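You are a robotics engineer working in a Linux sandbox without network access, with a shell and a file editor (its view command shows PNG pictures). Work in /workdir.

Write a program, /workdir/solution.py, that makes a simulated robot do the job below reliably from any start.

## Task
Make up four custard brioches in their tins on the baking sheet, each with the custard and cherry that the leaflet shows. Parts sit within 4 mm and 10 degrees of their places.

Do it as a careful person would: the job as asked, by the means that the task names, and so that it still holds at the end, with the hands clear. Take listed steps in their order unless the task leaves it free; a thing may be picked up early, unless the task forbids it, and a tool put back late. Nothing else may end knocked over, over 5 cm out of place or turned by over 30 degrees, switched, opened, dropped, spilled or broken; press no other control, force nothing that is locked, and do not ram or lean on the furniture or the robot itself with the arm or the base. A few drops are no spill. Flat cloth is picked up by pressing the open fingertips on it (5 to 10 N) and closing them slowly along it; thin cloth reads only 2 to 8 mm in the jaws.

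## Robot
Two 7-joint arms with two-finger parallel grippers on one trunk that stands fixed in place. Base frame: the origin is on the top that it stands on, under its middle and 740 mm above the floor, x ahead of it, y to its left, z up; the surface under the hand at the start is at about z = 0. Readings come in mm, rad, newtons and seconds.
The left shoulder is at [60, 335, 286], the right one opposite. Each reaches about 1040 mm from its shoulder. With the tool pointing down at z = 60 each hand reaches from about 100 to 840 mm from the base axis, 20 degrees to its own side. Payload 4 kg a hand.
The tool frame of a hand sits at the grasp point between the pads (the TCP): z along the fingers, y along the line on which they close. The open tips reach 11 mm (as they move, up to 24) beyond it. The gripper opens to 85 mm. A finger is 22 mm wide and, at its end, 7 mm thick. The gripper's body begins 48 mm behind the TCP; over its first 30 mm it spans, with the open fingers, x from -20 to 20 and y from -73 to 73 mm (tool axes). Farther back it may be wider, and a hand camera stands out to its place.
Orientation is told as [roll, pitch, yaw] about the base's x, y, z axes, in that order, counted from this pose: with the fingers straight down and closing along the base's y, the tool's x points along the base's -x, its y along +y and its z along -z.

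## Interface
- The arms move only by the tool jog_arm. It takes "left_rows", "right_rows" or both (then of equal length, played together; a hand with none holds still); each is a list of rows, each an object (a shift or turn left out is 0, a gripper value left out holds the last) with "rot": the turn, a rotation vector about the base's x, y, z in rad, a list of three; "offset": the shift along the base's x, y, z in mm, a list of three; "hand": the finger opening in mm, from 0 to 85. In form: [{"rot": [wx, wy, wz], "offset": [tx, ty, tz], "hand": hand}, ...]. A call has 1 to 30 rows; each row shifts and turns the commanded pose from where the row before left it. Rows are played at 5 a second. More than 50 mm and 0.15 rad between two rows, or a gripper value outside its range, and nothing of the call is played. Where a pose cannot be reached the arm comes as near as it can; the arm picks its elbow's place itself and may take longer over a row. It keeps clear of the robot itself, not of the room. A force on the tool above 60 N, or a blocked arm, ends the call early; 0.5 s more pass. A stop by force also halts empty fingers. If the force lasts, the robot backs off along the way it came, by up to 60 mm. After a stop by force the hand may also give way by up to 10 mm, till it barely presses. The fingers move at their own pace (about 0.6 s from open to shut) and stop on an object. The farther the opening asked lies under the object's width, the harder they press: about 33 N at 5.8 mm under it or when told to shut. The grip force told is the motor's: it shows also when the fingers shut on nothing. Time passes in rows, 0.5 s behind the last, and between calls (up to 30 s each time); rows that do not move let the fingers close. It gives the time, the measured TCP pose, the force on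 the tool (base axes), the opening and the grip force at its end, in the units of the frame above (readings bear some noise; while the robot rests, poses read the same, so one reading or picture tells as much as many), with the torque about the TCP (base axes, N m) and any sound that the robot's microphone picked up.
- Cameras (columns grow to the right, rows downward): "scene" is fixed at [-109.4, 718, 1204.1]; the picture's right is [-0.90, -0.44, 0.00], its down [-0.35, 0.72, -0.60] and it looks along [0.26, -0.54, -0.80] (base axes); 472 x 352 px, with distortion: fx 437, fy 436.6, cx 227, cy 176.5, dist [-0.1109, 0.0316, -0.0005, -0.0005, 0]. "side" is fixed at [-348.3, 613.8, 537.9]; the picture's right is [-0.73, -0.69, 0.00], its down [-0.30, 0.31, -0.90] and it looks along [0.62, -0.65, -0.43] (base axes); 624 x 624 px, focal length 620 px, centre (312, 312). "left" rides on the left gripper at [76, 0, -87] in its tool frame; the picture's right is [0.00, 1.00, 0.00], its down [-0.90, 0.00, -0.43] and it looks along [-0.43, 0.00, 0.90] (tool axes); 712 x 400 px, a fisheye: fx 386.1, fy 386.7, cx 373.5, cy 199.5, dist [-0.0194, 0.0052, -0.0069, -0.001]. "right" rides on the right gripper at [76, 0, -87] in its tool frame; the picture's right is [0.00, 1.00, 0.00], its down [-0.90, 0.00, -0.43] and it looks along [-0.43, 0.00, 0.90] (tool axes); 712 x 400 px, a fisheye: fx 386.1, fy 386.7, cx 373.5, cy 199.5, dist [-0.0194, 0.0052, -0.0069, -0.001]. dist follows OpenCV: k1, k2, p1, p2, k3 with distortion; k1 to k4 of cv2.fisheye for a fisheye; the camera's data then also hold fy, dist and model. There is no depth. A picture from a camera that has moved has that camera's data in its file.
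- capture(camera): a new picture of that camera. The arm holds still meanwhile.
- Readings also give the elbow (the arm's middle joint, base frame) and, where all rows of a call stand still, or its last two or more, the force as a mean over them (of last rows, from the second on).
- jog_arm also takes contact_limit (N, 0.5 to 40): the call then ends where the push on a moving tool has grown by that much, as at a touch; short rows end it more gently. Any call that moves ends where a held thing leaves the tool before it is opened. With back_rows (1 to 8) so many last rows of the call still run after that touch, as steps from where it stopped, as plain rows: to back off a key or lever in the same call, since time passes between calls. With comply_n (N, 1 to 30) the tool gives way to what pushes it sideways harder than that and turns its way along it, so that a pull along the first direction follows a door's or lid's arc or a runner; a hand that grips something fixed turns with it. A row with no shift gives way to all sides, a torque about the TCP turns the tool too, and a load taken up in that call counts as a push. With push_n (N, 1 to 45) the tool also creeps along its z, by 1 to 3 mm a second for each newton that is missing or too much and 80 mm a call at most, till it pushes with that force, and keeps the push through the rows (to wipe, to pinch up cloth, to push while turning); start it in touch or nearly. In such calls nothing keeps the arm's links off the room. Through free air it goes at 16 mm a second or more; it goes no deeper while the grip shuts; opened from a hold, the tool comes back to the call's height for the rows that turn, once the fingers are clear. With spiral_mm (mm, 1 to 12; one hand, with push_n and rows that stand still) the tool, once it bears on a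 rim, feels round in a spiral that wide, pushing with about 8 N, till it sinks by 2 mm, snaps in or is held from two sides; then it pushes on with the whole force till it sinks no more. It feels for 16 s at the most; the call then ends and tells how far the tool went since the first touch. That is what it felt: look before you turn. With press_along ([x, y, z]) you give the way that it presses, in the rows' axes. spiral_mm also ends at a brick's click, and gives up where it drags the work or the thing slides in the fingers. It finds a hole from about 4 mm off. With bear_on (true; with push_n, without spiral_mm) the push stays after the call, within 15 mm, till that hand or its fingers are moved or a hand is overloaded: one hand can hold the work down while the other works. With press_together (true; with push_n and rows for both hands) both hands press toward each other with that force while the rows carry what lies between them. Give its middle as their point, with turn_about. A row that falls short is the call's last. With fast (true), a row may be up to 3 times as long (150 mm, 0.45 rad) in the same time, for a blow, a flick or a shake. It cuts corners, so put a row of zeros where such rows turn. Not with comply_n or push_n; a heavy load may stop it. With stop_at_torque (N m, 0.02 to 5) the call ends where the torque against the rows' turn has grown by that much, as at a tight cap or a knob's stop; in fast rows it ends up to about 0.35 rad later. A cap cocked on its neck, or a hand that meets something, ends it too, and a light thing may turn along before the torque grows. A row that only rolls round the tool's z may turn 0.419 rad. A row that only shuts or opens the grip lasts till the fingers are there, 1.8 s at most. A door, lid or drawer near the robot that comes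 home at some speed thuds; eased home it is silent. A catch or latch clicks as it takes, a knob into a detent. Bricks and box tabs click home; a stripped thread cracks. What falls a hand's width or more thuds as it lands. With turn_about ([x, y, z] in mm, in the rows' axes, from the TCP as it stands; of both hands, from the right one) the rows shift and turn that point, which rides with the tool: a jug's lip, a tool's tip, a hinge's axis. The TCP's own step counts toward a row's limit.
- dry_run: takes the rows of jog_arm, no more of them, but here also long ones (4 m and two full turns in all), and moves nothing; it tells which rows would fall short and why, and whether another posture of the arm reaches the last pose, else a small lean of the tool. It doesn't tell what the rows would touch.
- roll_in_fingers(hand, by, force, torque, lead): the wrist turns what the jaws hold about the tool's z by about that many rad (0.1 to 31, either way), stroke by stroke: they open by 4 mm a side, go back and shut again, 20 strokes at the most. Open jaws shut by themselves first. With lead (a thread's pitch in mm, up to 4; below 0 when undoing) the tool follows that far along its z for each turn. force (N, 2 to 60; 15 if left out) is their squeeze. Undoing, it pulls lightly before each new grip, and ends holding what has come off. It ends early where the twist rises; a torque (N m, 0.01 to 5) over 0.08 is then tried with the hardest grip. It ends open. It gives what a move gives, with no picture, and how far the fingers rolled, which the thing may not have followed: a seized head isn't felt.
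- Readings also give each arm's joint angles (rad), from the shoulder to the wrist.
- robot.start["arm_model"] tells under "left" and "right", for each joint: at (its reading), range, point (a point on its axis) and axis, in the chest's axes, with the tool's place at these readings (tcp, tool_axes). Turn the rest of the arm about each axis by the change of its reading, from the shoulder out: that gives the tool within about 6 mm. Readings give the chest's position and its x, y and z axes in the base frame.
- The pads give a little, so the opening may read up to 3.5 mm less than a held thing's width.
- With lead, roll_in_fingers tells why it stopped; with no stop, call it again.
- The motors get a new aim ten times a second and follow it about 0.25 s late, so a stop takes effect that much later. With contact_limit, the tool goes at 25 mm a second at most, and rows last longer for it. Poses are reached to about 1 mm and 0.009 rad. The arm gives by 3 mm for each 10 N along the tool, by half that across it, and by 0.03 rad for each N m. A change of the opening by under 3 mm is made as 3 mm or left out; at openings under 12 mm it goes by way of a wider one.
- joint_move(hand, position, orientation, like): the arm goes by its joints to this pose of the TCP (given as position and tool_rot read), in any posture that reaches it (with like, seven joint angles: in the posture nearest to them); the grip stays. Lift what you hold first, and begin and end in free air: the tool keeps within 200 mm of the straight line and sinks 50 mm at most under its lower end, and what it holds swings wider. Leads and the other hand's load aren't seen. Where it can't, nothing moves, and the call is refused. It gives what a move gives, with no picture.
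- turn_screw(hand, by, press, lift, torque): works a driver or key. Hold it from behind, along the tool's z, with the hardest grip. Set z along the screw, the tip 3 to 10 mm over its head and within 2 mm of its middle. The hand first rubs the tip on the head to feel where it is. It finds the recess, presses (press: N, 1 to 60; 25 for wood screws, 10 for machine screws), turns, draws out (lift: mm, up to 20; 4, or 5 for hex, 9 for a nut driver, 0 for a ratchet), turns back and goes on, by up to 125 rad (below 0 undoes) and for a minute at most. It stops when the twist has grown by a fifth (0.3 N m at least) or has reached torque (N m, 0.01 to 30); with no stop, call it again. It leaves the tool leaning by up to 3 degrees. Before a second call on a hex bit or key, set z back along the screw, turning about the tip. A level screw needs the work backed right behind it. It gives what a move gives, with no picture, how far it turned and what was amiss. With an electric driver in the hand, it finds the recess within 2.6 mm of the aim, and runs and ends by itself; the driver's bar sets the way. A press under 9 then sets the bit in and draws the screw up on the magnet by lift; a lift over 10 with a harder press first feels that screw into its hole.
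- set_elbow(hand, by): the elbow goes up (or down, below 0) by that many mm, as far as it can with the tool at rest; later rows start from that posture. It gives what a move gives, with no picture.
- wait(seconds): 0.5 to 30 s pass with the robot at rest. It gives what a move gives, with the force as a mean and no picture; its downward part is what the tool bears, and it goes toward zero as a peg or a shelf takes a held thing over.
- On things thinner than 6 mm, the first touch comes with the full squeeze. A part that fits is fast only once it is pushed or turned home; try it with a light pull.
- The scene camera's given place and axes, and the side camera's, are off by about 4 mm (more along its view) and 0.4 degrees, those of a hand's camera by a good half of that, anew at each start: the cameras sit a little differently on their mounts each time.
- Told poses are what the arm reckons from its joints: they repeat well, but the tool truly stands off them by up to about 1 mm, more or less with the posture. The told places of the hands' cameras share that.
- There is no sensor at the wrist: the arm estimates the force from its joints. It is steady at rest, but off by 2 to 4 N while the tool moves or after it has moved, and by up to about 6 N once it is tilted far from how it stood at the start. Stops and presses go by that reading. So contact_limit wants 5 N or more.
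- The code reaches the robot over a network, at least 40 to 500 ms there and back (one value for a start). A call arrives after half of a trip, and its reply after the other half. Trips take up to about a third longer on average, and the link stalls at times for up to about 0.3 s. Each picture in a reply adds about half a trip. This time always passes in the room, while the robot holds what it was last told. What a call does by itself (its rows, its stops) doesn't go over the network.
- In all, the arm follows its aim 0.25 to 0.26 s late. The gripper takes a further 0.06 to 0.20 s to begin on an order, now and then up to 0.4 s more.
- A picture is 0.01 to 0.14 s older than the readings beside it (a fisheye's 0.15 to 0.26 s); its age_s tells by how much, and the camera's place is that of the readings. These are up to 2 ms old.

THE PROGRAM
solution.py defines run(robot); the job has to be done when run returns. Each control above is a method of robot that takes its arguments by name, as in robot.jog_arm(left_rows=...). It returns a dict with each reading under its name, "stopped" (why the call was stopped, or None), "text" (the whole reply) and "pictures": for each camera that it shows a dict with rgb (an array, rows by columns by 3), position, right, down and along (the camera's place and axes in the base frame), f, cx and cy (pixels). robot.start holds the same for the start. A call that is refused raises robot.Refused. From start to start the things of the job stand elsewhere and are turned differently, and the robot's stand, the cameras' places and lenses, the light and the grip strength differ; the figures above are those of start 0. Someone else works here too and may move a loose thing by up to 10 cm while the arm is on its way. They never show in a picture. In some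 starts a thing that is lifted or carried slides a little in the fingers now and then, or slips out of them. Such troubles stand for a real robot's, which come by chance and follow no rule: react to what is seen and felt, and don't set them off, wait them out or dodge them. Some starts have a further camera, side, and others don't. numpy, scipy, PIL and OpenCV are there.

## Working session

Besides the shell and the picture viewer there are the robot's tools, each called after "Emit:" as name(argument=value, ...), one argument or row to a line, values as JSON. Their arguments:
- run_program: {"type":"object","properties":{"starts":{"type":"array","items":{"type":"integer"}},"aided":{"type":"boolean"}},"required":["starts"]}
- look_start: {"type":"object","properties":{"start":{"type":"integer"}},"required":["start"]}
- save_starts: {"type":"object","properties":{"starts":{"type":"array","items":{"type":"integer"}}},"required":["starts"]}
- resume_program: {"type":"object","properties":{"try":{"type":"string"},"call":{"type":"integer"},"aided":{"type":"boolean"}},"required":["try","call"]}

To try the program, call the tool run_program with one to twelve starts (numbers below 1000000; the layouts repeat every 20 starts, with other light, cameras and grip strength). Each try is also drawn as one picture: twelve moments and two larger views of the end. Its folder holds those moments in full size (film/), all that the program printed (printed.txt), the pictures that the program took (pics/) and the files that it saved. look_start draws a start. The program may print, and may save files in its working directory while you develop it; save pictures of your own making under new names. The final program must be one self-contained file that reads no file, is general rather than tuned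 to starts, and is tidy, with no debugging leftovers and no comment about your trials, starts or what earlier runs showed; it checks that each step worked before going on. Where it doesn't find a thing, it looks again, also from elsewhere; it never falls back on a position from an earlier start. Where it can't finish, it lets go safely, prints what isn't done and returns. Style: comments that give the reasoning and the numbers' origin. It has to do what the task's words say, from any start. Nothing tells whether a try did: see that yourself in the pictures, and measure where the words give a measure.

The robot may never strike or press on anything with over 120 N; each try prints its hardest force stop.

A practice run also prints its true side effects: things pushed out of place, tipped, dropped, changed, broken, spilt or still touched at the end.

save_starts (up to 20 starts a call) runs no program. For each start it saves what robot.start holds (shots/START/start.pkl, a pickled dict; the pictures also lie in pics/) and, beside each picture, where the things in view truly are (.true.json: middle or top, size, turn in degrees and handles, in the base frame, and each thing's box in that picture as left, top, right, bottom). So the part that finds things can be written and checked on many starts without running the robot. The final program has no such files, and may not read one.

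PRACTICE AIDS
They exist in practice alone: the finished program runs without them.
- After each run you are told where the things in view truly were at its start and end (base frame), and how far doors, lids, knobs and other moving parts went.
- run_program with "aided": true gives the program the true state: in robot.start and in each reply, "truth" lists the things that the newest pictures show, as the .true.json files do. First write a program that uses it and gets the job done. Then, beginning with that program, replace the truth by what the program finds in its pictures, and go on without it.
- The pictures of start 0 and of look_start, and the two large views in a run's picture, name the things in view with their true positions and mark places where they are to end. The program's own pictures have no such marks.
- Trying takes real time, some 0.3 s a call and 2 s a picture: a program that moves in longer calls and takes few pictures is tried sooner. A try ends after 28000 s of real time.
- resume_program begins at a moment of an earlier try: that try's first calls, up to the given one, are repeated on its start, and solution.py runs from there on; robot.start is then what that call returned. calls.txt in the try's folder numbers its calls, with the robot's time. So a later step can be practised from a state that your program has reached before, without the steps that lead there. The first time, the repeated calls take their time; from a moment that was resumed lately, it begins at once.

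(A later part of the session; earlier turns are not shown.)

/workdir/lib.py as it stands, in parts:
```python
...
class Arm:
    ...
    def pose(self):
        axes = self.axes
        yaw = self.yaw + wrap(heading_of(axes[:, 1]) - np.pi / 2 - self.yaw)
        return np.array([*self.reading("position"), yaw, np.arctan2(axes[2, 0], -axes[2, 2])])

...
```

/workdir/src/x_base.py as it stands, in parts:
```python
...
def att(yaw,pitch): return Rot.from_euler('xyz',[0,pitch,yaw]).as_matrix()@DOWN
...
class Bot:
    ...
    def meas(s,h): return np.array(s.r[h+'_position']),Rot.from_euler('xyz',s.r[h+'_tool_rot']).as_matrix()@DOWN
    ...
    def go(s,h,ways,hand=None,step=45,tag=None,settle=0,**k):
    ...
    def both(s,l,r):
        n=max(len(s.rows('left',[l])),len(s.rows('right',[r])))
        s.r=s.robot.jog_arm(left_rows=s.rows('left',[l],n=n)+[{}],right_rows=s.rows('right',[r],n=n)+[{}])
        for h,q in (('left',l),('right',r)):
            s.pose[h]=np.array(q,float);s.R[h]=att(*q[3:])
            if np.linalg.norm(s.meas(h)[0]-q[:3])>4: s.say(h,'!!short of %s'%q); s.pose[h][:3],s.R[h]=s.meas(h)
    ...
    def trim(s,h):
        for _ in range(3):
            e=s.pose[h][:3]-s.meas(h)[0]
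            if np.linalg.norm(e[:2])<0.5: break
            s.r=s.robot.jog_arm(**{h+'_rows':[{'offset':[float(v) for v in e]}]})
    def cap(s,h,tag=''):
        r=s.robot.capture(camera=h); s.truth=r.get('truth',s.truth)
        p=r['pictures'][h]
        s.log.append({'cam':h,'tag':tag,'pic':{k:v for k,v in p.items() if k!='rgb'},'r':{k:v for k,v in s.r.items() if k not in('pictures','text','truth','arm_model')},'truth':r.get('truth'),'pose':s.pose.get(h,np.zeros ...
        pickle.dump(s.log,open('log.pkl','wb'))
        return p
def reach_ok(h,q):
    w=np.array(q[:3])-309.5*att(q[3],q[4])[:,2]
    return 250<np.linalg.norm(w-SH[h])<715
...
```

```bash
cd /workdir && for s in 200 205; do echo == $s; cat runs/013_start$s/log.txt; done
```

```text
== 200
tin 57.7 3.6 (1.6, 0.3) 0: 58.0/0.1(2.0)  57.7/0.2(1.9)  57.7/1.2(1.9)  
tin 57.7 3.6 (2.4, 1.1) 0: 57.7/3.0(1.9)  57.7/2.9(1.9)  57.7/2.8(1.9)  
tin 57.7 3.6 (1.6, 0.3) 0.6: 57.7/0.4(2.0)  57.7/0.5(1.9)  57.7/0.1(1.9)  
tin 57.7 3.6 (2.4, 1.1) 0.6: 57.7/2.6(1.9)  57.7/2.0(2.0)  57.7/3.3(2.5)  
tin 57.7 3.6 (3, 0.5) 0.6: 57.7/0.3(2.0)  57.7/0.9(2.0)  57.7/0.6(1.9)  
tin 57.7 3.6 (4, 0.5) 0.6: 57.7/0.1(1.7)  57.7/10.9(1.1)  57.7/1.3(1.9)  
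tin 57.7 1 (1.1,) 0: 58.3/0.1(0.8)  58.3/0.0(0.8)  58.3/0.1(0.8)  
tin 57.7 1.5 (0.6,) 0: 57.7/3.5(1.3)  57.7/3.2(1.3)  57.7/3.8(1.3)  
tin 57.7 3.6 (1.4,) 0: 57.7/3.7(1.0)  57.7/4.0(0.9)  57.7/3.4(1.0)  
tin 57.7 3.6 (1.8,) 0: 57.7/3.5S(1.8)>66.1/0.0  57.7/2.1S(1.7)>66.1/0.0  57.7/33.5(1.0)>57.7/16.5  
tin 57.7 3.6 (2.0,) 0: 57.7/18.4(1.2)  57.7/16.5(1.2)  57.7/16.4(1.2)  
vanilla (26.7, [24.5], 0):  27.3 24.4/0.9(1.3) | 26.4 24.1/2.2(1.3) | 26.7 24.4/1.5(1.3) | 26.4 26.4/0.0(0.8) | 26.4 26.4/0.1(0.8) | 26.4 26.4/0.0(0.8) | 26.4 26.4/0.1(0.8) | 26.4 26.4/0.2(0.7) | 26.4 26.4/0.2(0.8) | 26.4 26.4/0.1(0.8) | 26.4 26.4/0.1(0.8) | 26.4 26.4/0.1(0.8) | 26.4 26.4/0.1(0.8) | 26.4 26.4/0.0(0.8) | 
vanilla (28, [24.4], 0):  28.4 24.9/1.4(1.3) | 27.5 24.9/0.3(1.2) | 27.5 23.5/2.8(1.3) | 28.1 24.9/1.0(1.3) | 28.4 24.9/0.4(1.0) | 27.5 23.5/2.8(1.3) | 28.4 24.9/1.6(1.3) | 27.5 24.9/0.3(1.3) | 27.5 26.1/1.8(1.2)>24.9/0.0 | 28.1 24.9/0.0(1.3) | 28.1 24.9/0.0(1.2) | 28.1 24.9/0.1(1.3) | 28.1 24.9/0.1(1.3) | 28.1 24.9/0.1(1.3) | 
chocolate (28.2, [23.2, 24.5], 0.6):  28.1 23.5/2.5(1.2) | 28.4 24.1/1.4(1.2) | 28.1 24.1/2.2(1.2) | 28.4 24.4/1.6(1.2) | 28.1 24.1/2.1(1.2) | 28.4 24.4/1.6(1.2) | 28.1 24.1/2.2(1.2) | 28.7 24.4/1.0(1.2) | 28.1 24.1/2.0(1.1) | 28.7 24.4/2.0(1.2) | 28.1 24.1/2.2(1.1) | 28.7 24.4/1.5(1.2) | 28.1 24.1/1.5(1.2) | 28.7 25.5/0.1(2.0)>24.4/2.3 | 
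chocolate (28.2, [23.2, 24.5], 0):  28.4 24.1/2.1(1.4) | 27.5 24.1/2.8(1.2) | 28.4 24.4/2.2(1.2) | 28.1 24.1/2.8(1.2) | 28.4 24.4/1.7(1.2) | 28.1 24.1/2.1(1.2) | 28.7 24.4/1.6(1.5) | 28.1 24.1/2.7(1.2) | 28.7 24.4/1.2(1.1) | 28.1 24.1/2.5(1.6) | 28.7 24.4/2.2(1.2) | 28.1 24.1/1.7(1.2) | 28.7 23.5/2.4(1.2) | 28.4 24.1/1.7(1.2) | 
== 205
tin 57.6 3.6 (1.6, 0.3) 0: 57.6/0.4(2.0)  58.0/0.0(2.0)  57.6/0.3(1.9)  
tin 57.6 3.6 (2.4, 1.1) 0: 57.6/4.8(1.2)  57.6/2.4(2.0)  57.6/6.1(1.1)  
tin 57.6 3.6 (1.6, 0.3) 0.6: 57.6/0.1(2.0)  57.6/1.1(1.9)  57.6/2.5(1.2)  
tin 57.6 3.6 (2.4, 1.1) 0.6: 57.6/2.5(2.0)  57.6/5.9(1.2)  57.6/2.8(1.9)  
tin 57.6 3.6 (3, 0.5) 0.6: 57.6/0.3(2.1)  57.6/0.9(2.0)  57.6/0.2(1.9)  
tin 57.6 3.6 (4, 0.5) 0.6: 57.6/0.0(1.9)  57.6/0.2(2.3)  57.6/1.2(1.8)  
tin 57.6 1 (1.1,) 0: 58.4/0.0(0.8)  58.4/0.1(0.8)  58.4/0.1(0.8)  
tin 57.6 1.5 (0.6,) 0: 57.6/2.7(1.2)  57.6/3.4(1.3)  57.6/3.0(1.3)  
tin 57.6 3.6 (1.4,) 0: 57.6/3.8(1.0)  57.6/3.6(0.9)  57.6/3.7(1.0)  
tin 57.6 3.6 (1.8,) 0: 57.6/34.5(1.2)  57.6/29.6(1.0)>57.6/34.4  57.6/34.3(1.2)  
tin 57.6 3.6 (2.0,) 0: 57.6/17.1(1.2)  57.6/17.1(1.2)  57.6/17.5(0.9)  
vanilla (26.7, [24.5], 0):  27.2 24.4/1.5(1.3) | 26.4 24.0/1.7(1.3) | 26.8 24.4/1.4(1.4) | 26.4 24.0/1.4(1.3) | 26.8 24.4/1.0(1.3) | 27.2 24.4/0.6(1.2) | 26.4 24.0/1.6(1.3) | 26.8 24.4/0.9(1.3) | 26.4 26.4/0.0(0.8) | 26.4 26.4/0.0(0.8) | 26.4 26.4/0.0(0.8) | 26.4 26.4/0.1(0.8) | 26.4 26.4/0.3(0.8) | 26.4 26.4/0.1(0.8) | 
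vanilla (28, [24.4], 0):  28.4 24.4/0.0(1.3) | 28.4 24.4/0.1(1.3) | 28.4 24.4/0.0(1.2) | 28.4 24.4/0.1(1.3) | 28.4 24.4/0.0(1.2) | 28.4 24.4/0.0(1.3) | 28.4 24.4/0.0(1.3) | 28.4 24.4/0.1(1.4) | 28.4 24.4/0.0(1.3) | 28.4 24.4/0.1(0.8) | 28.4 24.4/0.1(1.3) | 28.4 24.4/0.0(1.3) | 28.4 24.4/0.1(1.3) | 28.4 24.4/0.0(1.3) | 
chocolate (28.2, [23.2, 24.5], 0):  28.4 23.2/3.7(1.4) | 28.0 24.0/2.4(1.2) | 28.8 23.2/3.4(1.4) | 28.0 24.0/2.0(1.2) | 28.8 24.4/2.7(1.1) | 28.0 24.0/2.4(1.4) | 28.8 24.4/2.0(1.2) | 28.0 23.2/3.3(1.2) | 28.0 23.2/3.5(1.2) | 28.0 24.0/1.6(1.3) | 28.8 23.6/3.0(1.2) | 28.4 25.6/0.0(1.9) | 28.8 22.8/3.1(1.4) | 28.8 23.6/2.1(1.2) | 
```

```bash
cd /workdir
cat > src/x_grip7.py <<'EOF'
PARK={'left':[330,480,260,0,0],'right':[330,-540,260,0,0]}
def run(robot):
    b=Bot(robot); out=open('log.txt','w')
    def P_(*a,**k): print(*a,file=out,flush=True,**k)
    T=[t for t in b.truth if t['tilt']<5 and 'sheet' not in t['name'] and 200<t['centre'][0]<495 and t['centre'][2]>19]
    b.both(PARK['left'],PARK['right'])
    def J(h,ws,mv=0):
        t0=b.r['time_s']; b.r=r=robot.jog_arm(**{h+'_rows':[{'hand':float(w),'offset':[0,0,mv*(-1)**i]} for i,w in enumerate(ws)]})
        d=r['time_s']-t0
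        return '%.1f/%.1f%s%s'%(r[h+'_grip_width'],r[h+'_grip_force'],'S' if r['stopped'] else '','(%.1f)'%d if d>1.75 else '')
    def W(h,s=0.5):
        a=b.r[h+'_grip_width'],b.r[h+'_grip_force']
        b.r=r=robot.wait(seconds=s); c=r[h+'_grip_width'],r[h+'_grip_force']
        return '>%.1f/%.1f'%c if abs(a[0]-c[0])>0.9 or abs(a[1]-c[1])>2 else ''
    plan={'vanilla':[(29,[23.2,24.7],.6),(44,[23.2,24.7],.6)],'chocolate':[(44,[23.2,24.7],0),(29,[23.2,24.7],.6)],
          'dough':[(53,[44,45.5],.6),(70,[44,45.5],.6)],'red':[(23,[17,18.5],.6),(38,[17,18.5],.6)]}
    for key,variants in plan.items():
        for t,v in zip([t for t in T if key in t['name'].split()],variants):
            x,y,z=t['centre']; h='left' if y>-50 else 'right'; op={'dough':74,'red':44}.get(key,51)
            gz={'dough':57.3,'red':40.8}.get(key,47.3)
            ps=[p for p in np.arange(0,0.8,0.05) if reach_ok(h,[x,y,gz,0,p])]
            if not ps: continue
            pitch=ps[0]; back=-att(0,pitch)[:,2]
            def P(dz): return [*(np.array([x,y,z])+back*(gz-z)+[0,0,dz]),0,pitch]
            b.go(h,[[*b.pose[h][:2],160,0,0],P(110),P(45)],hand=op,settle=1); b.cap(h,'hover')
            u=min([u for u in b.truth if u['name']==t['name']],key=lambda u:np.linalg.norm(np.subtract(u['centre'],t['centre'])))
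            if np.linalg.norm(np.subtract(u['centre'],t['centre']))<3:
                b.go(h,[P(45),P(0)],step=15);b.trim(h)
                P_(key,v,end=':  ')
                for rep in range(16):
                    J(h,[v[0]])
                    P_(J(h,v[1],v[2])+W(h),end=' ')
                    b.r=robot.jog_arm(**{h+'_rows':[{'hand':float(op)},{},{},{'offset':[0,1.2*(-1)**rep*(1 if rep else 0.5),0]}]})
                P_()
            b.pose[h][:3],b.R[h]=b.meas(h)
            b.go(h,[P(100),PARK[h]])
EOF
cat src/x_base.py src/x_grip7.py > solution.py
```

```text
(no output)
```

Emit:
run_program(
  starts=[200,201,205,220],
  aided=true,
)

```text
start 200: the program ran to its end; ended at 747 s after 562 calls; force stops 0; side effects: bb custard1 broken; picture: runs/014_start200/film.png
truly, at the start (base frame, mm): ringed baking sheet middle [345.0, -100.0, 19.0], turned -90.0 degrees; silver fluted tin middle [165.0, 40.0, 19.0], turned -173.0 degrees; hollowed dough ball middle [185.0, 147.0, 32.0], turned 7.0 degrees; set vanilla custard middle [465.0, -245.0, 23.0], turned -80.0 degrees; red candied cherry middle [300.0, -280.0, 21.0], turned -90.0 degrees; silver fluted tin middle [270.0, 357.0, 25.0], turned -177.0 degrees; hollowed dough ball middle [476.0, 275.0, 32.0], turned -16.0 degrees; set vanilla custard middle [470.0, -344.0, 23.0], turned -46.0 degrees; red candied cherry middle [240.0, -345.0, 21.0], turned -90.0 degrees; black fluted tin middle [385.0, 245.0, 25.0], turned 153.0 degrees; hollowed dough ball middle [461.0, -552.0, 32.0], turned 157.0 degrees; set chocolate custard middle [348.0, -417.0, 23.0], turned -135.0 degrees; green candied cherry middle [240.0, -280.0, 21.0], turned -90.0 degrees; black fluted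 tin middle [505.0, 180.0, 25.0], turned -53.0 degrees; hollowed dough ball middle [276.0, -401.0, 32.0], turned -122.0 degrees; set chocolate custard middle [368.0, -354.0, 23.0], turned 28.0 degrees
truly, at the end (base frame, mm): ringed baking sheet middle [345.0, -100.0, 19.0], turned -90.0 degrees; silver fluted tin middle [163.0, 40.0, 18.0], turned -172.0 degrees; hollowed dough ball middle [185.0, 147.0, 32.0], turned 7.0 degrees; set vanilla custard middle [467.0, -244.0, 23.0], turned -75.0 degrees; red candied cherry middle [301.0, -279.0, 21.0], turned -88.0 degrees; silver fluted tin middle [270.0, 357.0, 25.0], turned -177.0 degrees; hollowed dough ball middle [478.0, 275.0, 32.0], turned -15.0 degrees; set vanilla custard middle [471.0, -344.0, 23.0], turned -48.0 degrees; red candied cherry middle [240.0, -344.0, 21.0], turned -89.0 degrees; black fluted tin middle [385.0, 245.0, 25.0], turned 153.0 degrees; hollowed dough ball middle [462.0, -551.0, 32.0], turned 165.0 degrees; set chocolate custard middle [348.0, -416.0, 23.0], turned -135.0 degrees; green candied cherry middle [240.0, -280.0, 21.0], turned -90.0 degrees; black fluted tin middle [505.0, 180.0, 25.0], turned -53.0 degrees; hollowed dough ball middle [276.0, -401.0, 32.0], turned -122.0 degrees; set chocolate custard middle [368.0, -353.0, 23.0], turned 24.0 degrees

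start 201: the program ran to its end; ended at 770 s after 487 calls; force stops 0; side effects: bb custard0 broken; bb cherry0 broken; picture: runs/014_start201/film.png
truly, at the start (base frame, mm): ringed baking sheet middle [331.0, -94.0, 19.0], turned -91.0 degrees; silver fluted tin middle [176.0, 214.0, 25.0], turned 11.0 degrees; hollowed dough ball middle [474.0, 155.0, 32.0], turned 97.0 degrees; set vanilla custard middle [488.0, -65.0, 23.0], turned -7.0 degrees; red candied cherry middle [283.0, -273.0, 21.0], turned -91.0 degrees; silver fluted tin middle [419.0, 353.0, 25.0], turned -58.0 degrees; hollowed dough ball middle [317.0, 307.0, 32.0], turned -109.0 degrees; set vanilla custard middle [235.0, -408.0, 23.0], turned -110.0 degrees; red candied cherry middle [222.0, -337.0, 21.0], turned -91.0 degrees; black fluted tin middle [201.0, 327.0, 25.0], turned -89.0 degrees; hollowed dough ball middle [484.0, -435.0, 32.0], turned 56.0 degrees; set chocolate custard middle [361.0, -341.0, 23.0], turned -114.0 degrees; green candied cherry middle [223.0, -272.0, 21.0], turned -91.0 degrees; black fluted tin middle [522.0, 236.0, 20.0], turned -38.0 degrees; hollowed dough ball middle [312.0, -472.0, 32.0], turned 37.0 degrees; set chocolate custard middle [287.0, -584.0, 13.0], turned -175.0 degrees
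truly, at the end (base frame, mm): ringed baking sheet middle [331.0, -94.0, 19.0], turned -91.0 degrees; silver fluted tin middle [176.0, 214.0, 25.0], turned 11.0 degrees; hollowed dough ball middle [475.0, 156.0, 32.0], turned 105.0 degrees; set vanilla custard middle [489.0, -64.0, 23.0], turned -15.0 degrees; red candied cherry middle [283.0, -274.0, 21.0], turned -91.0 degrees; silver fluted tin middle [419.0, 353.0, 25.0], turned -58.0 degrees; hollowed dough ball middle [318.0, 308.0, 32.0], turned -105.0 degrees; set vanilla custard middle [236.0, -408.0, 23.0], turned -105.0 degrees; red candied cherry middle [221.0, -336.0, 21.0], turned -93.0 degrees; black fluted tin middle [201.0, 327.0, 25.0], turned -89.0 degrees; hollowed dough ball middle [484.0, -435.0, 32.0], turned 56.0 degrees; set chocolate custard middle [361.0, -340.0, 23.0], turned -105.0 degrees; green candied cherry middle [223.0, -272.0, 21.0], turned -91.0 degrees; black fluted tin middle [522.0, 236.0, 20.0], turned -38.0 degrees; hollowed dough ball middle [312.0, -472.0, 32.0], turned 37.0 degrees; set chocolate custard middle [287.0, -584.0, 13.0], turned -175.0 degrees

start 205: the program ran to its end; ended at 673 s after 486 calls; force stops 0; side effects: bb custard0 broken; picture: runs/014_start205/film.png
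truly, at the start (base frame, mm): ringed baking sheet middle [329.0, -25.0, 19.0], turned -90.0 degrees; silver fluted tin middle [187.0, 175.0, 25.0], turned -164.0 degrees; hollowed dough ball middle [295.0, 412.0, 32.0], turned -174.0 degrees; set vanilla custard middle [450.0, -169.0, 23.0], turned -71.0 degrees; red candied cherry middle [285.0, -205.0, 21.0], turned -90.0 degrees; silver fluted tin middle [177.0, -22.0, 25.0], turned -178.0 degrees; hollowed dough ball middle [178.0, 335.0, 32.0], turned 122.0 degrees; set vanilla custard middle [241.0, -498.0, 11.0], turned 176.0 degrees; red candied cherry middle [225.0, -270.0, 21.0], turned -90.0 degrees; black fluted tin middle [228.0, 257.0, 25.0], turned -4.0 degrees; hollowed dough ball middle [403.0, -479.0, 32.0], turned 151.0 degrees; set chocolate custard middle [307.0, -431.0, 23.0], turned 5.0 degrees; green candied cherry middle [225.0, -205.0, 21.0], turned -90.0 degrees; black fluted tin middle [378.0, 317.0, 25.0], turned 71.0 degrees; hollowed dough ball middle [416.0, -338.0, 32.0], turned -150.0 degrees; set chocolate custard middle [454.0, -410.0, 23.0], turned 99.0 degrees
truly, at the end (base frame, mm): ringed baking sheet middle [329.0, -25.0, 19.0], turned -90.0 degrees; silver fluted tin middle [187.0, 175.0, 25.0], turned -164.0 degrees; hollowed dough ball middle [297.0, 413.0, 32.0], turned -165.0 degrees; set vanilla custard middle [450.0, -169.0, 23.0], turned -75.0 degrees; red candied cherry middle [285.0, -205.0, 21.0], turned -86.0 degrees; silver fluted tin middle [177.0, -22.0, 25.0], turned -178.0 degrees; hollowed dough ball middle [178.0, 335.0, 32.0], turned 122.0 degrees; set vanilla custard middle [241.0, -498.0, 11.0], turned 176.0 degrees; red candied cherry middle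 [224.0, -269.0, 21.0], turned -89.0 degrees; black fluted tin middle [228.0, 257.0, 25.0], turned -4.0 degrees; hollowed dough ball middle [404.0, -479.0, 32.0], turned 153.0 degrees; set chocolate custard middle [307.0, -430.0, 23.0], turned 14.0 degrees; green candied cherry middle [225.0, -205.0, 21.0], turned -90.0 degrees; black fluted tin middle [378.0, 317.0, 25.0], turned 71.0 degrees; hollowed dough ball middle [416.0, -338.0, 32.0], turned -150.0 degrees; set chocolate custard middle [454.0, -409.0, 23.0], turned 105.0 degrees

start 220: the program ran to its end; ended at 938 s after 554 calls; force stops 0; side effects: none; picture: runs/014_start220/film.png
truly, at the start (base frame, mm): ringed baking sheet middle [345.0, -100.0, 19.0], turned -90.0 degrees; silver fluted tin middle [165.0, 40.0, 19.0], turned -173.0 degrees; hollowed dough ball middle [185.0, 147.0, 32.0], turned 7.0 degrees; set vanilla custard middle [465.0, -245.0, 23.0], turned -80.0 degrees; red candied cherry middle [300.0, -280.0, 21.0], turned -90.0 degrees; silver fluted tin middle [270.0, 357.0, 25.0], turned -177.0 degrees; hollowed dough ball middle [476.0, 275.0, 32.0], turned -15.0 degrees; set vanilla custard middle [470.0, -344.0, 23.0], turned -46.0 degrees; red candied cherry middle [240.0, -345.0, 21.0], turned -90.0 degrees; black fluted tin middle [385.0, 245.0, 25.0], turned 153.0 degrees; hollowed dough ball middle [461.0, -552.0, 32.0], turned 157.0 degrees; set chocolate custard middle [348.0, -417.0, 23.0], turned -135.0 degrees; green candied cherry middle [240.0, -280.0, 21.0], turned -90.0 degrees; black fluted tin middle [505.0, 180.0, 25.0], turned -53.0 degrees; hollowed dough ball middle [276.0, -401.0, 32.0], turned -122.0 degrees; set chocolate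 custard middle [368.0, -354.0, 23.0], turned 28.0 degrees
truly, at the end (base frame, mm): ringed baking sheet middle [345.0, -100.0, 19.0], turned -90.0 degrees; silver fluted tin middle [163.0, 40.0, 18.0], turned -171.0 degrees; set vanilla custard middle [466.0, -245.0, 23.0], turned -75.0 degrees; red candied cherry middle [301.0, -280.0, 21.0], turned -91.0 degrees; silver fluted tin middle [270.0, 357.0, 25.0], turned -177.0 degrees; hollowed dough ball middle [477.0, 275.0, 32.0], turned -15.0 degrees; set vanilla custard middle [471.0, -344.0, 23.0], turned -48.0 degrees; red candied cherry middle [241.0, -345.0, 21.0], turned -90.0 degrees; black fluted tin middle [385.0, 245.0, 25.0], turned 153.0 degrees; hollowed dough ball middle [463.0, -551.0, 32.0], turned 165.0 degrees; set chocolate custard middle [348.0, -417.0, 23.0], turned -133.0 degrees; green candied cherry middle [240.0, -280.0, 21.0], turned -90.0 degrees; black fluted tin middle [505.0, 180.0, 25.0], turned -53.0 degrees; hollowed dough ball middle [276.0, -401.0, 32.0], turned -122.0 degrees; set chocolate custard middle [370.0, -354.0, 23.0], turned 23.0 degrees; green candied cherry middle [300.0, -345.0, 21.0], turned -90.0 degrees
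```

```bash
cd /workdir && for s in 200 201 205 220; do echo == $s; cat runs/014_start$s/log.txt; done
```

```text
== 200
vanilla (29, [23.2, 24.7], 0.6):  24.1/1.7 25.5/0.1(1.9) 25.5/0.1(1.9) 23.5/1.8 23.5/1.4 24.9/0.1 26.1/0.0 26.1/0.0 26.1/0.1 26.1/0.0 26.1/0.0 26.1/0.0 26.1/0.1 26.1/0.0(2.1) 26.1/0.1 26.1/0.0 
vanilla (44, [23.2, 24.7], 0.6):  24.1/2.6 24.4/1.6 24.1/2.0 24.4/1.4 24.1/2.5 24.4/1.5 24.1/2.0 24.4/2.1 24.1/1.8 24.4/1.9 24.1/1.6 24.4/1.2 24.1/1.6 24.4/1.3 24.4/0.0 23.2/0.1 
chocolate (44, [23.2, 24.7], 0):  24.1/1.8 23.5/2.6 24.1/2.0 24.1/2.7 24.4/2.1 24.1/2.2 24.4/1.6 24.1/2.0 24.4/1.5 24.1/1.7 24.4/1.9 24.1/2.1 24.4/1.6 24.1/1.7 24.4/1.6 24.1/2.0 
chocolate (29, [23.2, 24.7], 0.6):  24.4/1.8 24.1/1.8 24.4/1.6 24.1/2.3 26.1/0.0(1.9)>25.2/1.9 24.1/2.1 26.1/0.0(1.9)>25.2/1.0 23.2/1.1 23.5/0.8 23.5/1.0 24.1/0.5 24.1/0.2 23.2/0.9 23.5/0.6 23.5/0.9 23.5/0.7 
dough (53, [44, 45.5], 0.6):  44.7/1.8 44.4/2.1 44.7/1.6 45.2/1.4 45.5/1.8 44.7/0.8 46.7/1.2 44.7/1.6 44.4/2.0 44.7/1.4 44.4/1.7 44.7/1.6 44.4/2.2 44.7/1.2 44.4/1.9 44.7/1.2 
dough (70, [44, 45.5], 0.6):  45.2/2.2 44.7/2.2 44.7/2.1 45.2/1.6 44.7/1.8(1.8) 47.3/0.0>39.1/11.7 45.2/1.8 46.7/0.1 44.7/1.7 45.2/1.9 44.7/1.8 44.7/1.9 44.4/1.4 44.7/1.4 44.4/2.3 44.7/1.7 
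red (23, [17, 18.5], 0.6):  18.3/3.1 18.3/3.4 18.3/3.7 18.3/3.6 18.3/3.3 18.3/3.7 18.3/3.7 18.3/3.6 18.3/4.3 18.3/4.0 18.3/3.6 18.3/3.4 18.3/4.0 18.3/3.9 18.3/3.6 18.3/4.0 
red (38, [17, 18.5], 0.6):  18.3/3.7 18.3/3.8 18.3/3.9 18.3/3.7 18.3/4.0 18.3/3.4 18.3/3.8 18.3/3.6 18.3/4.3 18.3/3.6 18.3/3.7 18.3/4.8 18.3/3.3 18.3/4.3 18.3/3.4 18.3/3.2 
== 201
vanilla (29, [23.2, 24.7], 0.6):  23.9/1.9 23.6/2.2 25.9/0.0(2.1) 23.9/1.8 23.2/2.6 23.9/1.9 23.2/2.9 23.9/2.1 25.9/0.1(2.1) 23.6/2.0 25.9/0.0(2.2) 23.6/2.7 25.9/0.0(2.1) 23.6/1.7 24.8/0.1(2.1) 25.9/0.0(1.9) 
vanilla (44, [23.2, 24.7], 0.6):  23.6/1.7 23.9/1.3 23.6/2.0 25.9/0.1(2.2) 23.6/2.5 23.9/0.8 23.6/1.3 23.6/1.1 25.9/0.0(2.1) 23.6/1.9 25.2/0.1(2.2) 25.6/0.0(2.1) 23.9/1.2 23.6/1.8 25.2/0.0(2.3) 23.2/0.0 
chocolate (44, [23.2, 24.7], 0):  23.9/1.9 25.2/0.5(2.4) 23.9/1.9 25.9/0.0(2.1) 23.9/2.2 25.9/0.0(2.4) 23.6/2.4 25.9/0.0(2.3) 23.6/2.0 25.9/0.0(2.4) 23.6/2.0 24.8/0.1(2.3) 23.2/0.7 23.6/0.7 23.9/0.9 23.2/1.0 
dough (53, [44, 45.5], 0.6):  44.8/1.1 44.5/2.2 46.8/1.2(2.2)>45.5/0.9 45.2/1.6 44.8/1.8 45.2/1.2 44.8/2.5 43.9/1.5 44.5/1.3 44.8/1.9 44.5/2.0 44.8/1.3 45.2/1.2 44.5/1.5 43.9/1.2 44.5/1.2 
dough (70, [44, 45.5], 0.6):  47.2/8.1(2.4)>46.8/1.0 44.8/1.4 44.5/1.9 44.5/1.4 44.8/1.3 44.5/1.7 44.8/1.5 44.5/1.9 44.8/1.1 46.8/0.2(2.4)>45.5/1.0 46.4/0.9(2.3) 44.5/1.4 44.8/1.0 44.5/1.2 44.8/2.1 44.5/1.5 
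red (23, [17, 18.5], 0.6):  18.7/0.0(2.0) 16.7/0.2 16.7/0.1 16.7/0.0 16.7/0.1 16.7/0.1 16.7/0.1 16.7/0.0 16.7/0.0 16.7/0.1 16.7/0.1 16.7/0.0 16.7/0.1 16.7/0.1 16.7/0.1 16.7/0.0 
red (38, [17, 18.5], 0.6):  18.0/3.2 18.0/3.0 18.0/3.6 18.0/3.7 18.0/3.3 18.0/3.5 18.0/3.6 18.0/3.0 18.0/3.2 18.0/3.5 18.0/3.5 18.0/3.6 18.0/3.3 18.0/3.4 18.0/3.3 18.0/3.4 
== 205
vanilla (29, [23.2, 24.7], 0.6):  24.0/1.1 23.6/2.7 24.0/1.8 23.6/1.7 24.8/0.1(1.8) 26.0/0.1 26.0/0.1 26.0/0.0 26.0/0.1 26.0/0.0 26.0/0.0 26.0/0.1 26.0/0.1(1.8) 26.0/0.1(1.8) 26.0/0.2 26.0/0.0 
chocolate (44, [23.2, 24.7], 0):  24.0/2.7 23.6/3.3 24.0/2.2 24.0/2.4 26.0/0.1(2.0) 24.0/2.6 24.4/1.8 24.0/1.9 23.6/2.4 26.0/0.1(2.1) 23.6/2.1 26.0/0.1(2.3) 23.6/2.2 26.0/0.1(1.9) 23.6/2.1 24.0/1.4 
chocolate (29, [23.2, 24.7], 0.6):  24.0/2.7 23.2/3.6 24.0/2.2 26.0/0.0(1.9) 23.6/1.8 26.0/0.1(1.9) 23.6/2.0(2.2) 25.6/0.0(1.9) 24.0/1.4 23.6/1.4 25.2/0.0(1.8) 23.2/0.6 23.2/0.2 23.2/0.5 23.2/0.0 23.2/0.0 
dough (53, [44, 45.5], 0.6):  46.4/1.1(1.9) 46.8/1.5(1.9) 46.4/1.0(1.9) 46.4/1.2(1.9) 44.0/2.5 44.8/2.1 46.8/0.1>46.8/3.7 46.4/0.5 46.0/0.0 44.4/1.7 46.8/0.0(1.9)>39.6/13.4 46.4/0.2(2.1)>55.2/0.0 46.4/0.7(1.8) 46.4/0.9 45.6/0.1 46.4/0.5(1.8)>44.8/16.4 
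dough (70, [44, 45.5], 0.6):  46.4/1.7(1.8) 47.2/3.1(2.1)>46.8/0.9 47.6/12.5(1.9)>44.8/2.6 44.8/20.1(2.1)>46.0/1.8 44.8/3.2 46.4/1.7(1.9) 46.4/9.1(2.1)>46.0/2.5 44.8/2.9 46.0/2.2(1.9) 44.8/2.6 44.8/2.5 46.8/0.7(2.1)>47.2/3.6 44.8/4.1 46.8/1.6(1.9) 45.2/2.6 46.4/1.4(1.9) 
red (23, [17, 18.5], 0.6):  18.4/2.3 18.8/0.2(1.9) 19.6/0.0(1.8) 19.6/0.0 19.6/0.1 19.6/0.1 19.6/0.1 19.6/0.1 19.6/0.1(1.8) 19.6/0.0(1.8) 19.6/0.1 19.6/0.1 19.6/0.0(1.8) 19.6/0.0 19.6/0.0 19.6/0.1(1.8) 
red (38, [17, 18.5], 0.6):  18.4/3.8 18.4/3.6 18.4/3.8 18.4/3.9 18.4/3.7 18.4/3.4 18.4/4.1 18.4/4.1 18.4/3.9 18.4/3.6 18.4/2.9 18.4/4.0 18.4/3.8 18.4/3.1 18.4/3.7 18.4/3.6 
== 220
vanilla (29, [23.2, 24.7], 0.6):  24.0/1.4 23.6/1.5 23.1/2.5(1.8) 24.0/1.0 26.0/0.0(2.3) 23.6/1.4 26.0/0.1(2.4) 23.6/1.5 26.0/0.0(2.6) 23.6/1.5 26.0/0.0(2.2) 23.6/1.8 26.0/0.0(2.3) 23.6/1.3 26.0/0.0(2.3) 23.6/1.5 
vanilla (44, [23.2, 24.7], 0.6):  23.6/2.4(2.0) 23.6/2.5(1.8) 24.0/1.5 24.0/1.8 23.6/2.2 23.6/2.4(1.9) 24.0/1.7 24.0/1.6(2.4) 23.6/2.4(1.9) 23.6/2.3(1.8) 23.6/2.0 25.2/0.0(2.3) 23.6/0.5 24.0/0.8 24.0/0.4 23.6/0.8(1.8) 
chocolate (44, [23.2, 24.7], 0):  24.5/1.1 24.0/1.4 24.0/1.8 23.6/2.0(1.9) 23.6/2.3(1.8) 24.5/1.7 24.0/2.1 23.6/2.8(1.9) 23.6/2.7(1.9) 24.0/1.9 24.0/1.8 24.5/1.3 23.6/2.3 23.6/1.9(1.8) 24.0/2.0 24.0/1.7 
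chocolate (29, [23.2, 24.7], 0.6):  23.6/2.2 24.5/1.5 24.0/1.7 24.0/2.2 26.0/0.1(2.3) 24.0/2.2 24.0/1.7 23.6/2.7 23.6/2.4(1.8) 23.6/2.3 23.6/2.1(1.8) 23.6/2.0 23.6/2.3(1.9) 24.5/1.4 24.0/1.6 23.6/2.6(1.9) 
dough (53, [44, 45.5], 0.6):  44.0/2.3 44.9/1.7 45.2/1.7 47.9/0.0(2.0)>45.6/0.7 44.0/2.2>45.6/2.0 44.9/1.5(1.8) 44.4/1.3 45.2/0.9 46.8/1.3(2.2) 44.0/1.9>45.6/3.1 46.8/0.0(2.3)>52.4/2.3 46.4/0.7(2.3) 46.8/0.1(2.4) 46.8/0.1(2.3) 46.1/1.3(2.0) 46.1/1.1(2.2) 
dough (70, [44, 45.5], 0.6):  44.0/2.6(1.9)>55.3/0.0 45.2/2.5 46.4/0.7(2.0) 47.6/0.8(2.5) 46.8/0.2(2.4) 44.9/0.8 46.8/1.5(2.2) 46.8/0.3(2.4) 44.9/1.8 46.8/0.5(2.4)>55.6/0.1 46.1/1.5(2.1) 46.1/1.5(2.6) 44.9/1.5(1.8) 46.8/0.0(2.4)>55.6/0.2 44.4/2.0 46.1/0.8(2.5) 
red (23, [17, 18.5], 0.6):  18.4/2.0 18.4/1.9 18.4/2.2 18.4/2.4 18.4/2.7 18.4/2.3 18.4/2.3 18.4/2.5 18.4/2.8 18.4/2.3 18.4/2.6 18.4/2.4 18.4/1.8 18.4/2.3 18.4/2.2 18.4/2.3 
red (38, [17, 18.5], 0.6):  18.4/1.7(1.8) 18.4/2.1 18.4/2.5(1.8) 18.4/2.2 18.4/2.1 18.4/1.9 18.4/2.0(2.0) 18.4/1.7 18.4/2.4 18.4/2.5 18.4/2.7 18.4/2.3(1.9) 18.4/2.1 18.4/2.6 18.4/2.2 18.4/1.7 
```

```bash
cd /workdir && ls && wc -l src/*.py && cat build.sh
```

```text
__pycache__
build.sh
cache_006_start21.pkl
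cache_006_start26.pkl
cache_006_start28.pkl
cache_006_start31.pkl
cache_006_start33.pkl
cache_006_start36.pkl
cache_007_start100.pkl
cache_007_start101.pkl
cache_007_start102.pkl
cache_007_start103.pkl
cache_007_start104.pkl
cache_007_start105.pkl
cache_007_start107.pkl
cache_007_start109.pkl
cache_007_start114.pkl
cache_007_start115.pkl
cache_007_start117.pkl
cache_007_start118.pkl
dev.py
ds.py
lib.py
log.txt
m0.png
m1.png
mos.py
o0
o1
pics
runs
shots
solution.py
src
start0
t1.py
t10.py
t11.py
t12.py
t13.py
t14.py
t15.py
t16.py
t2.py
t3.py
t4.py
t5.py
t6.py
t7.py
t8.py
t9.py
t_col.py
t_cus.py
t_fing.py
tab.py
tab.txt
tt.py
    56 src/a_head.py
   356 src/b_view.py
   156 src/c_parts.py
   451 src/d_scene.py
   183 src/e_arm.py
   204 src/f_plan.py
   359 src/g_job.py
    66 src/x_base.py
    34 src/x_data.py
    39 src/x_grip.py
    26 src/x_grip2.py
    40 src/x_grip3.py
    43 src/x_grip4.py
    35 src/x_grip5.py
    43 src/x_grip6.py
    36 src/x_grip7.py
    30 src/x_log.py
    18 src/x_survey.py
    56 src/x_trace.py
  2231 total
#!/bin/bash
# build.sh dev|final
cd /workdir
if [ "$1" = final ]; then cat src/[a-w]_*.py > solution.py; else cat src/[a-w]_*.py src/x_log.py src/x_trace.py $2 > solution.py; fi
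python3 -m py_compile solution.py && wc -l solution.py
```

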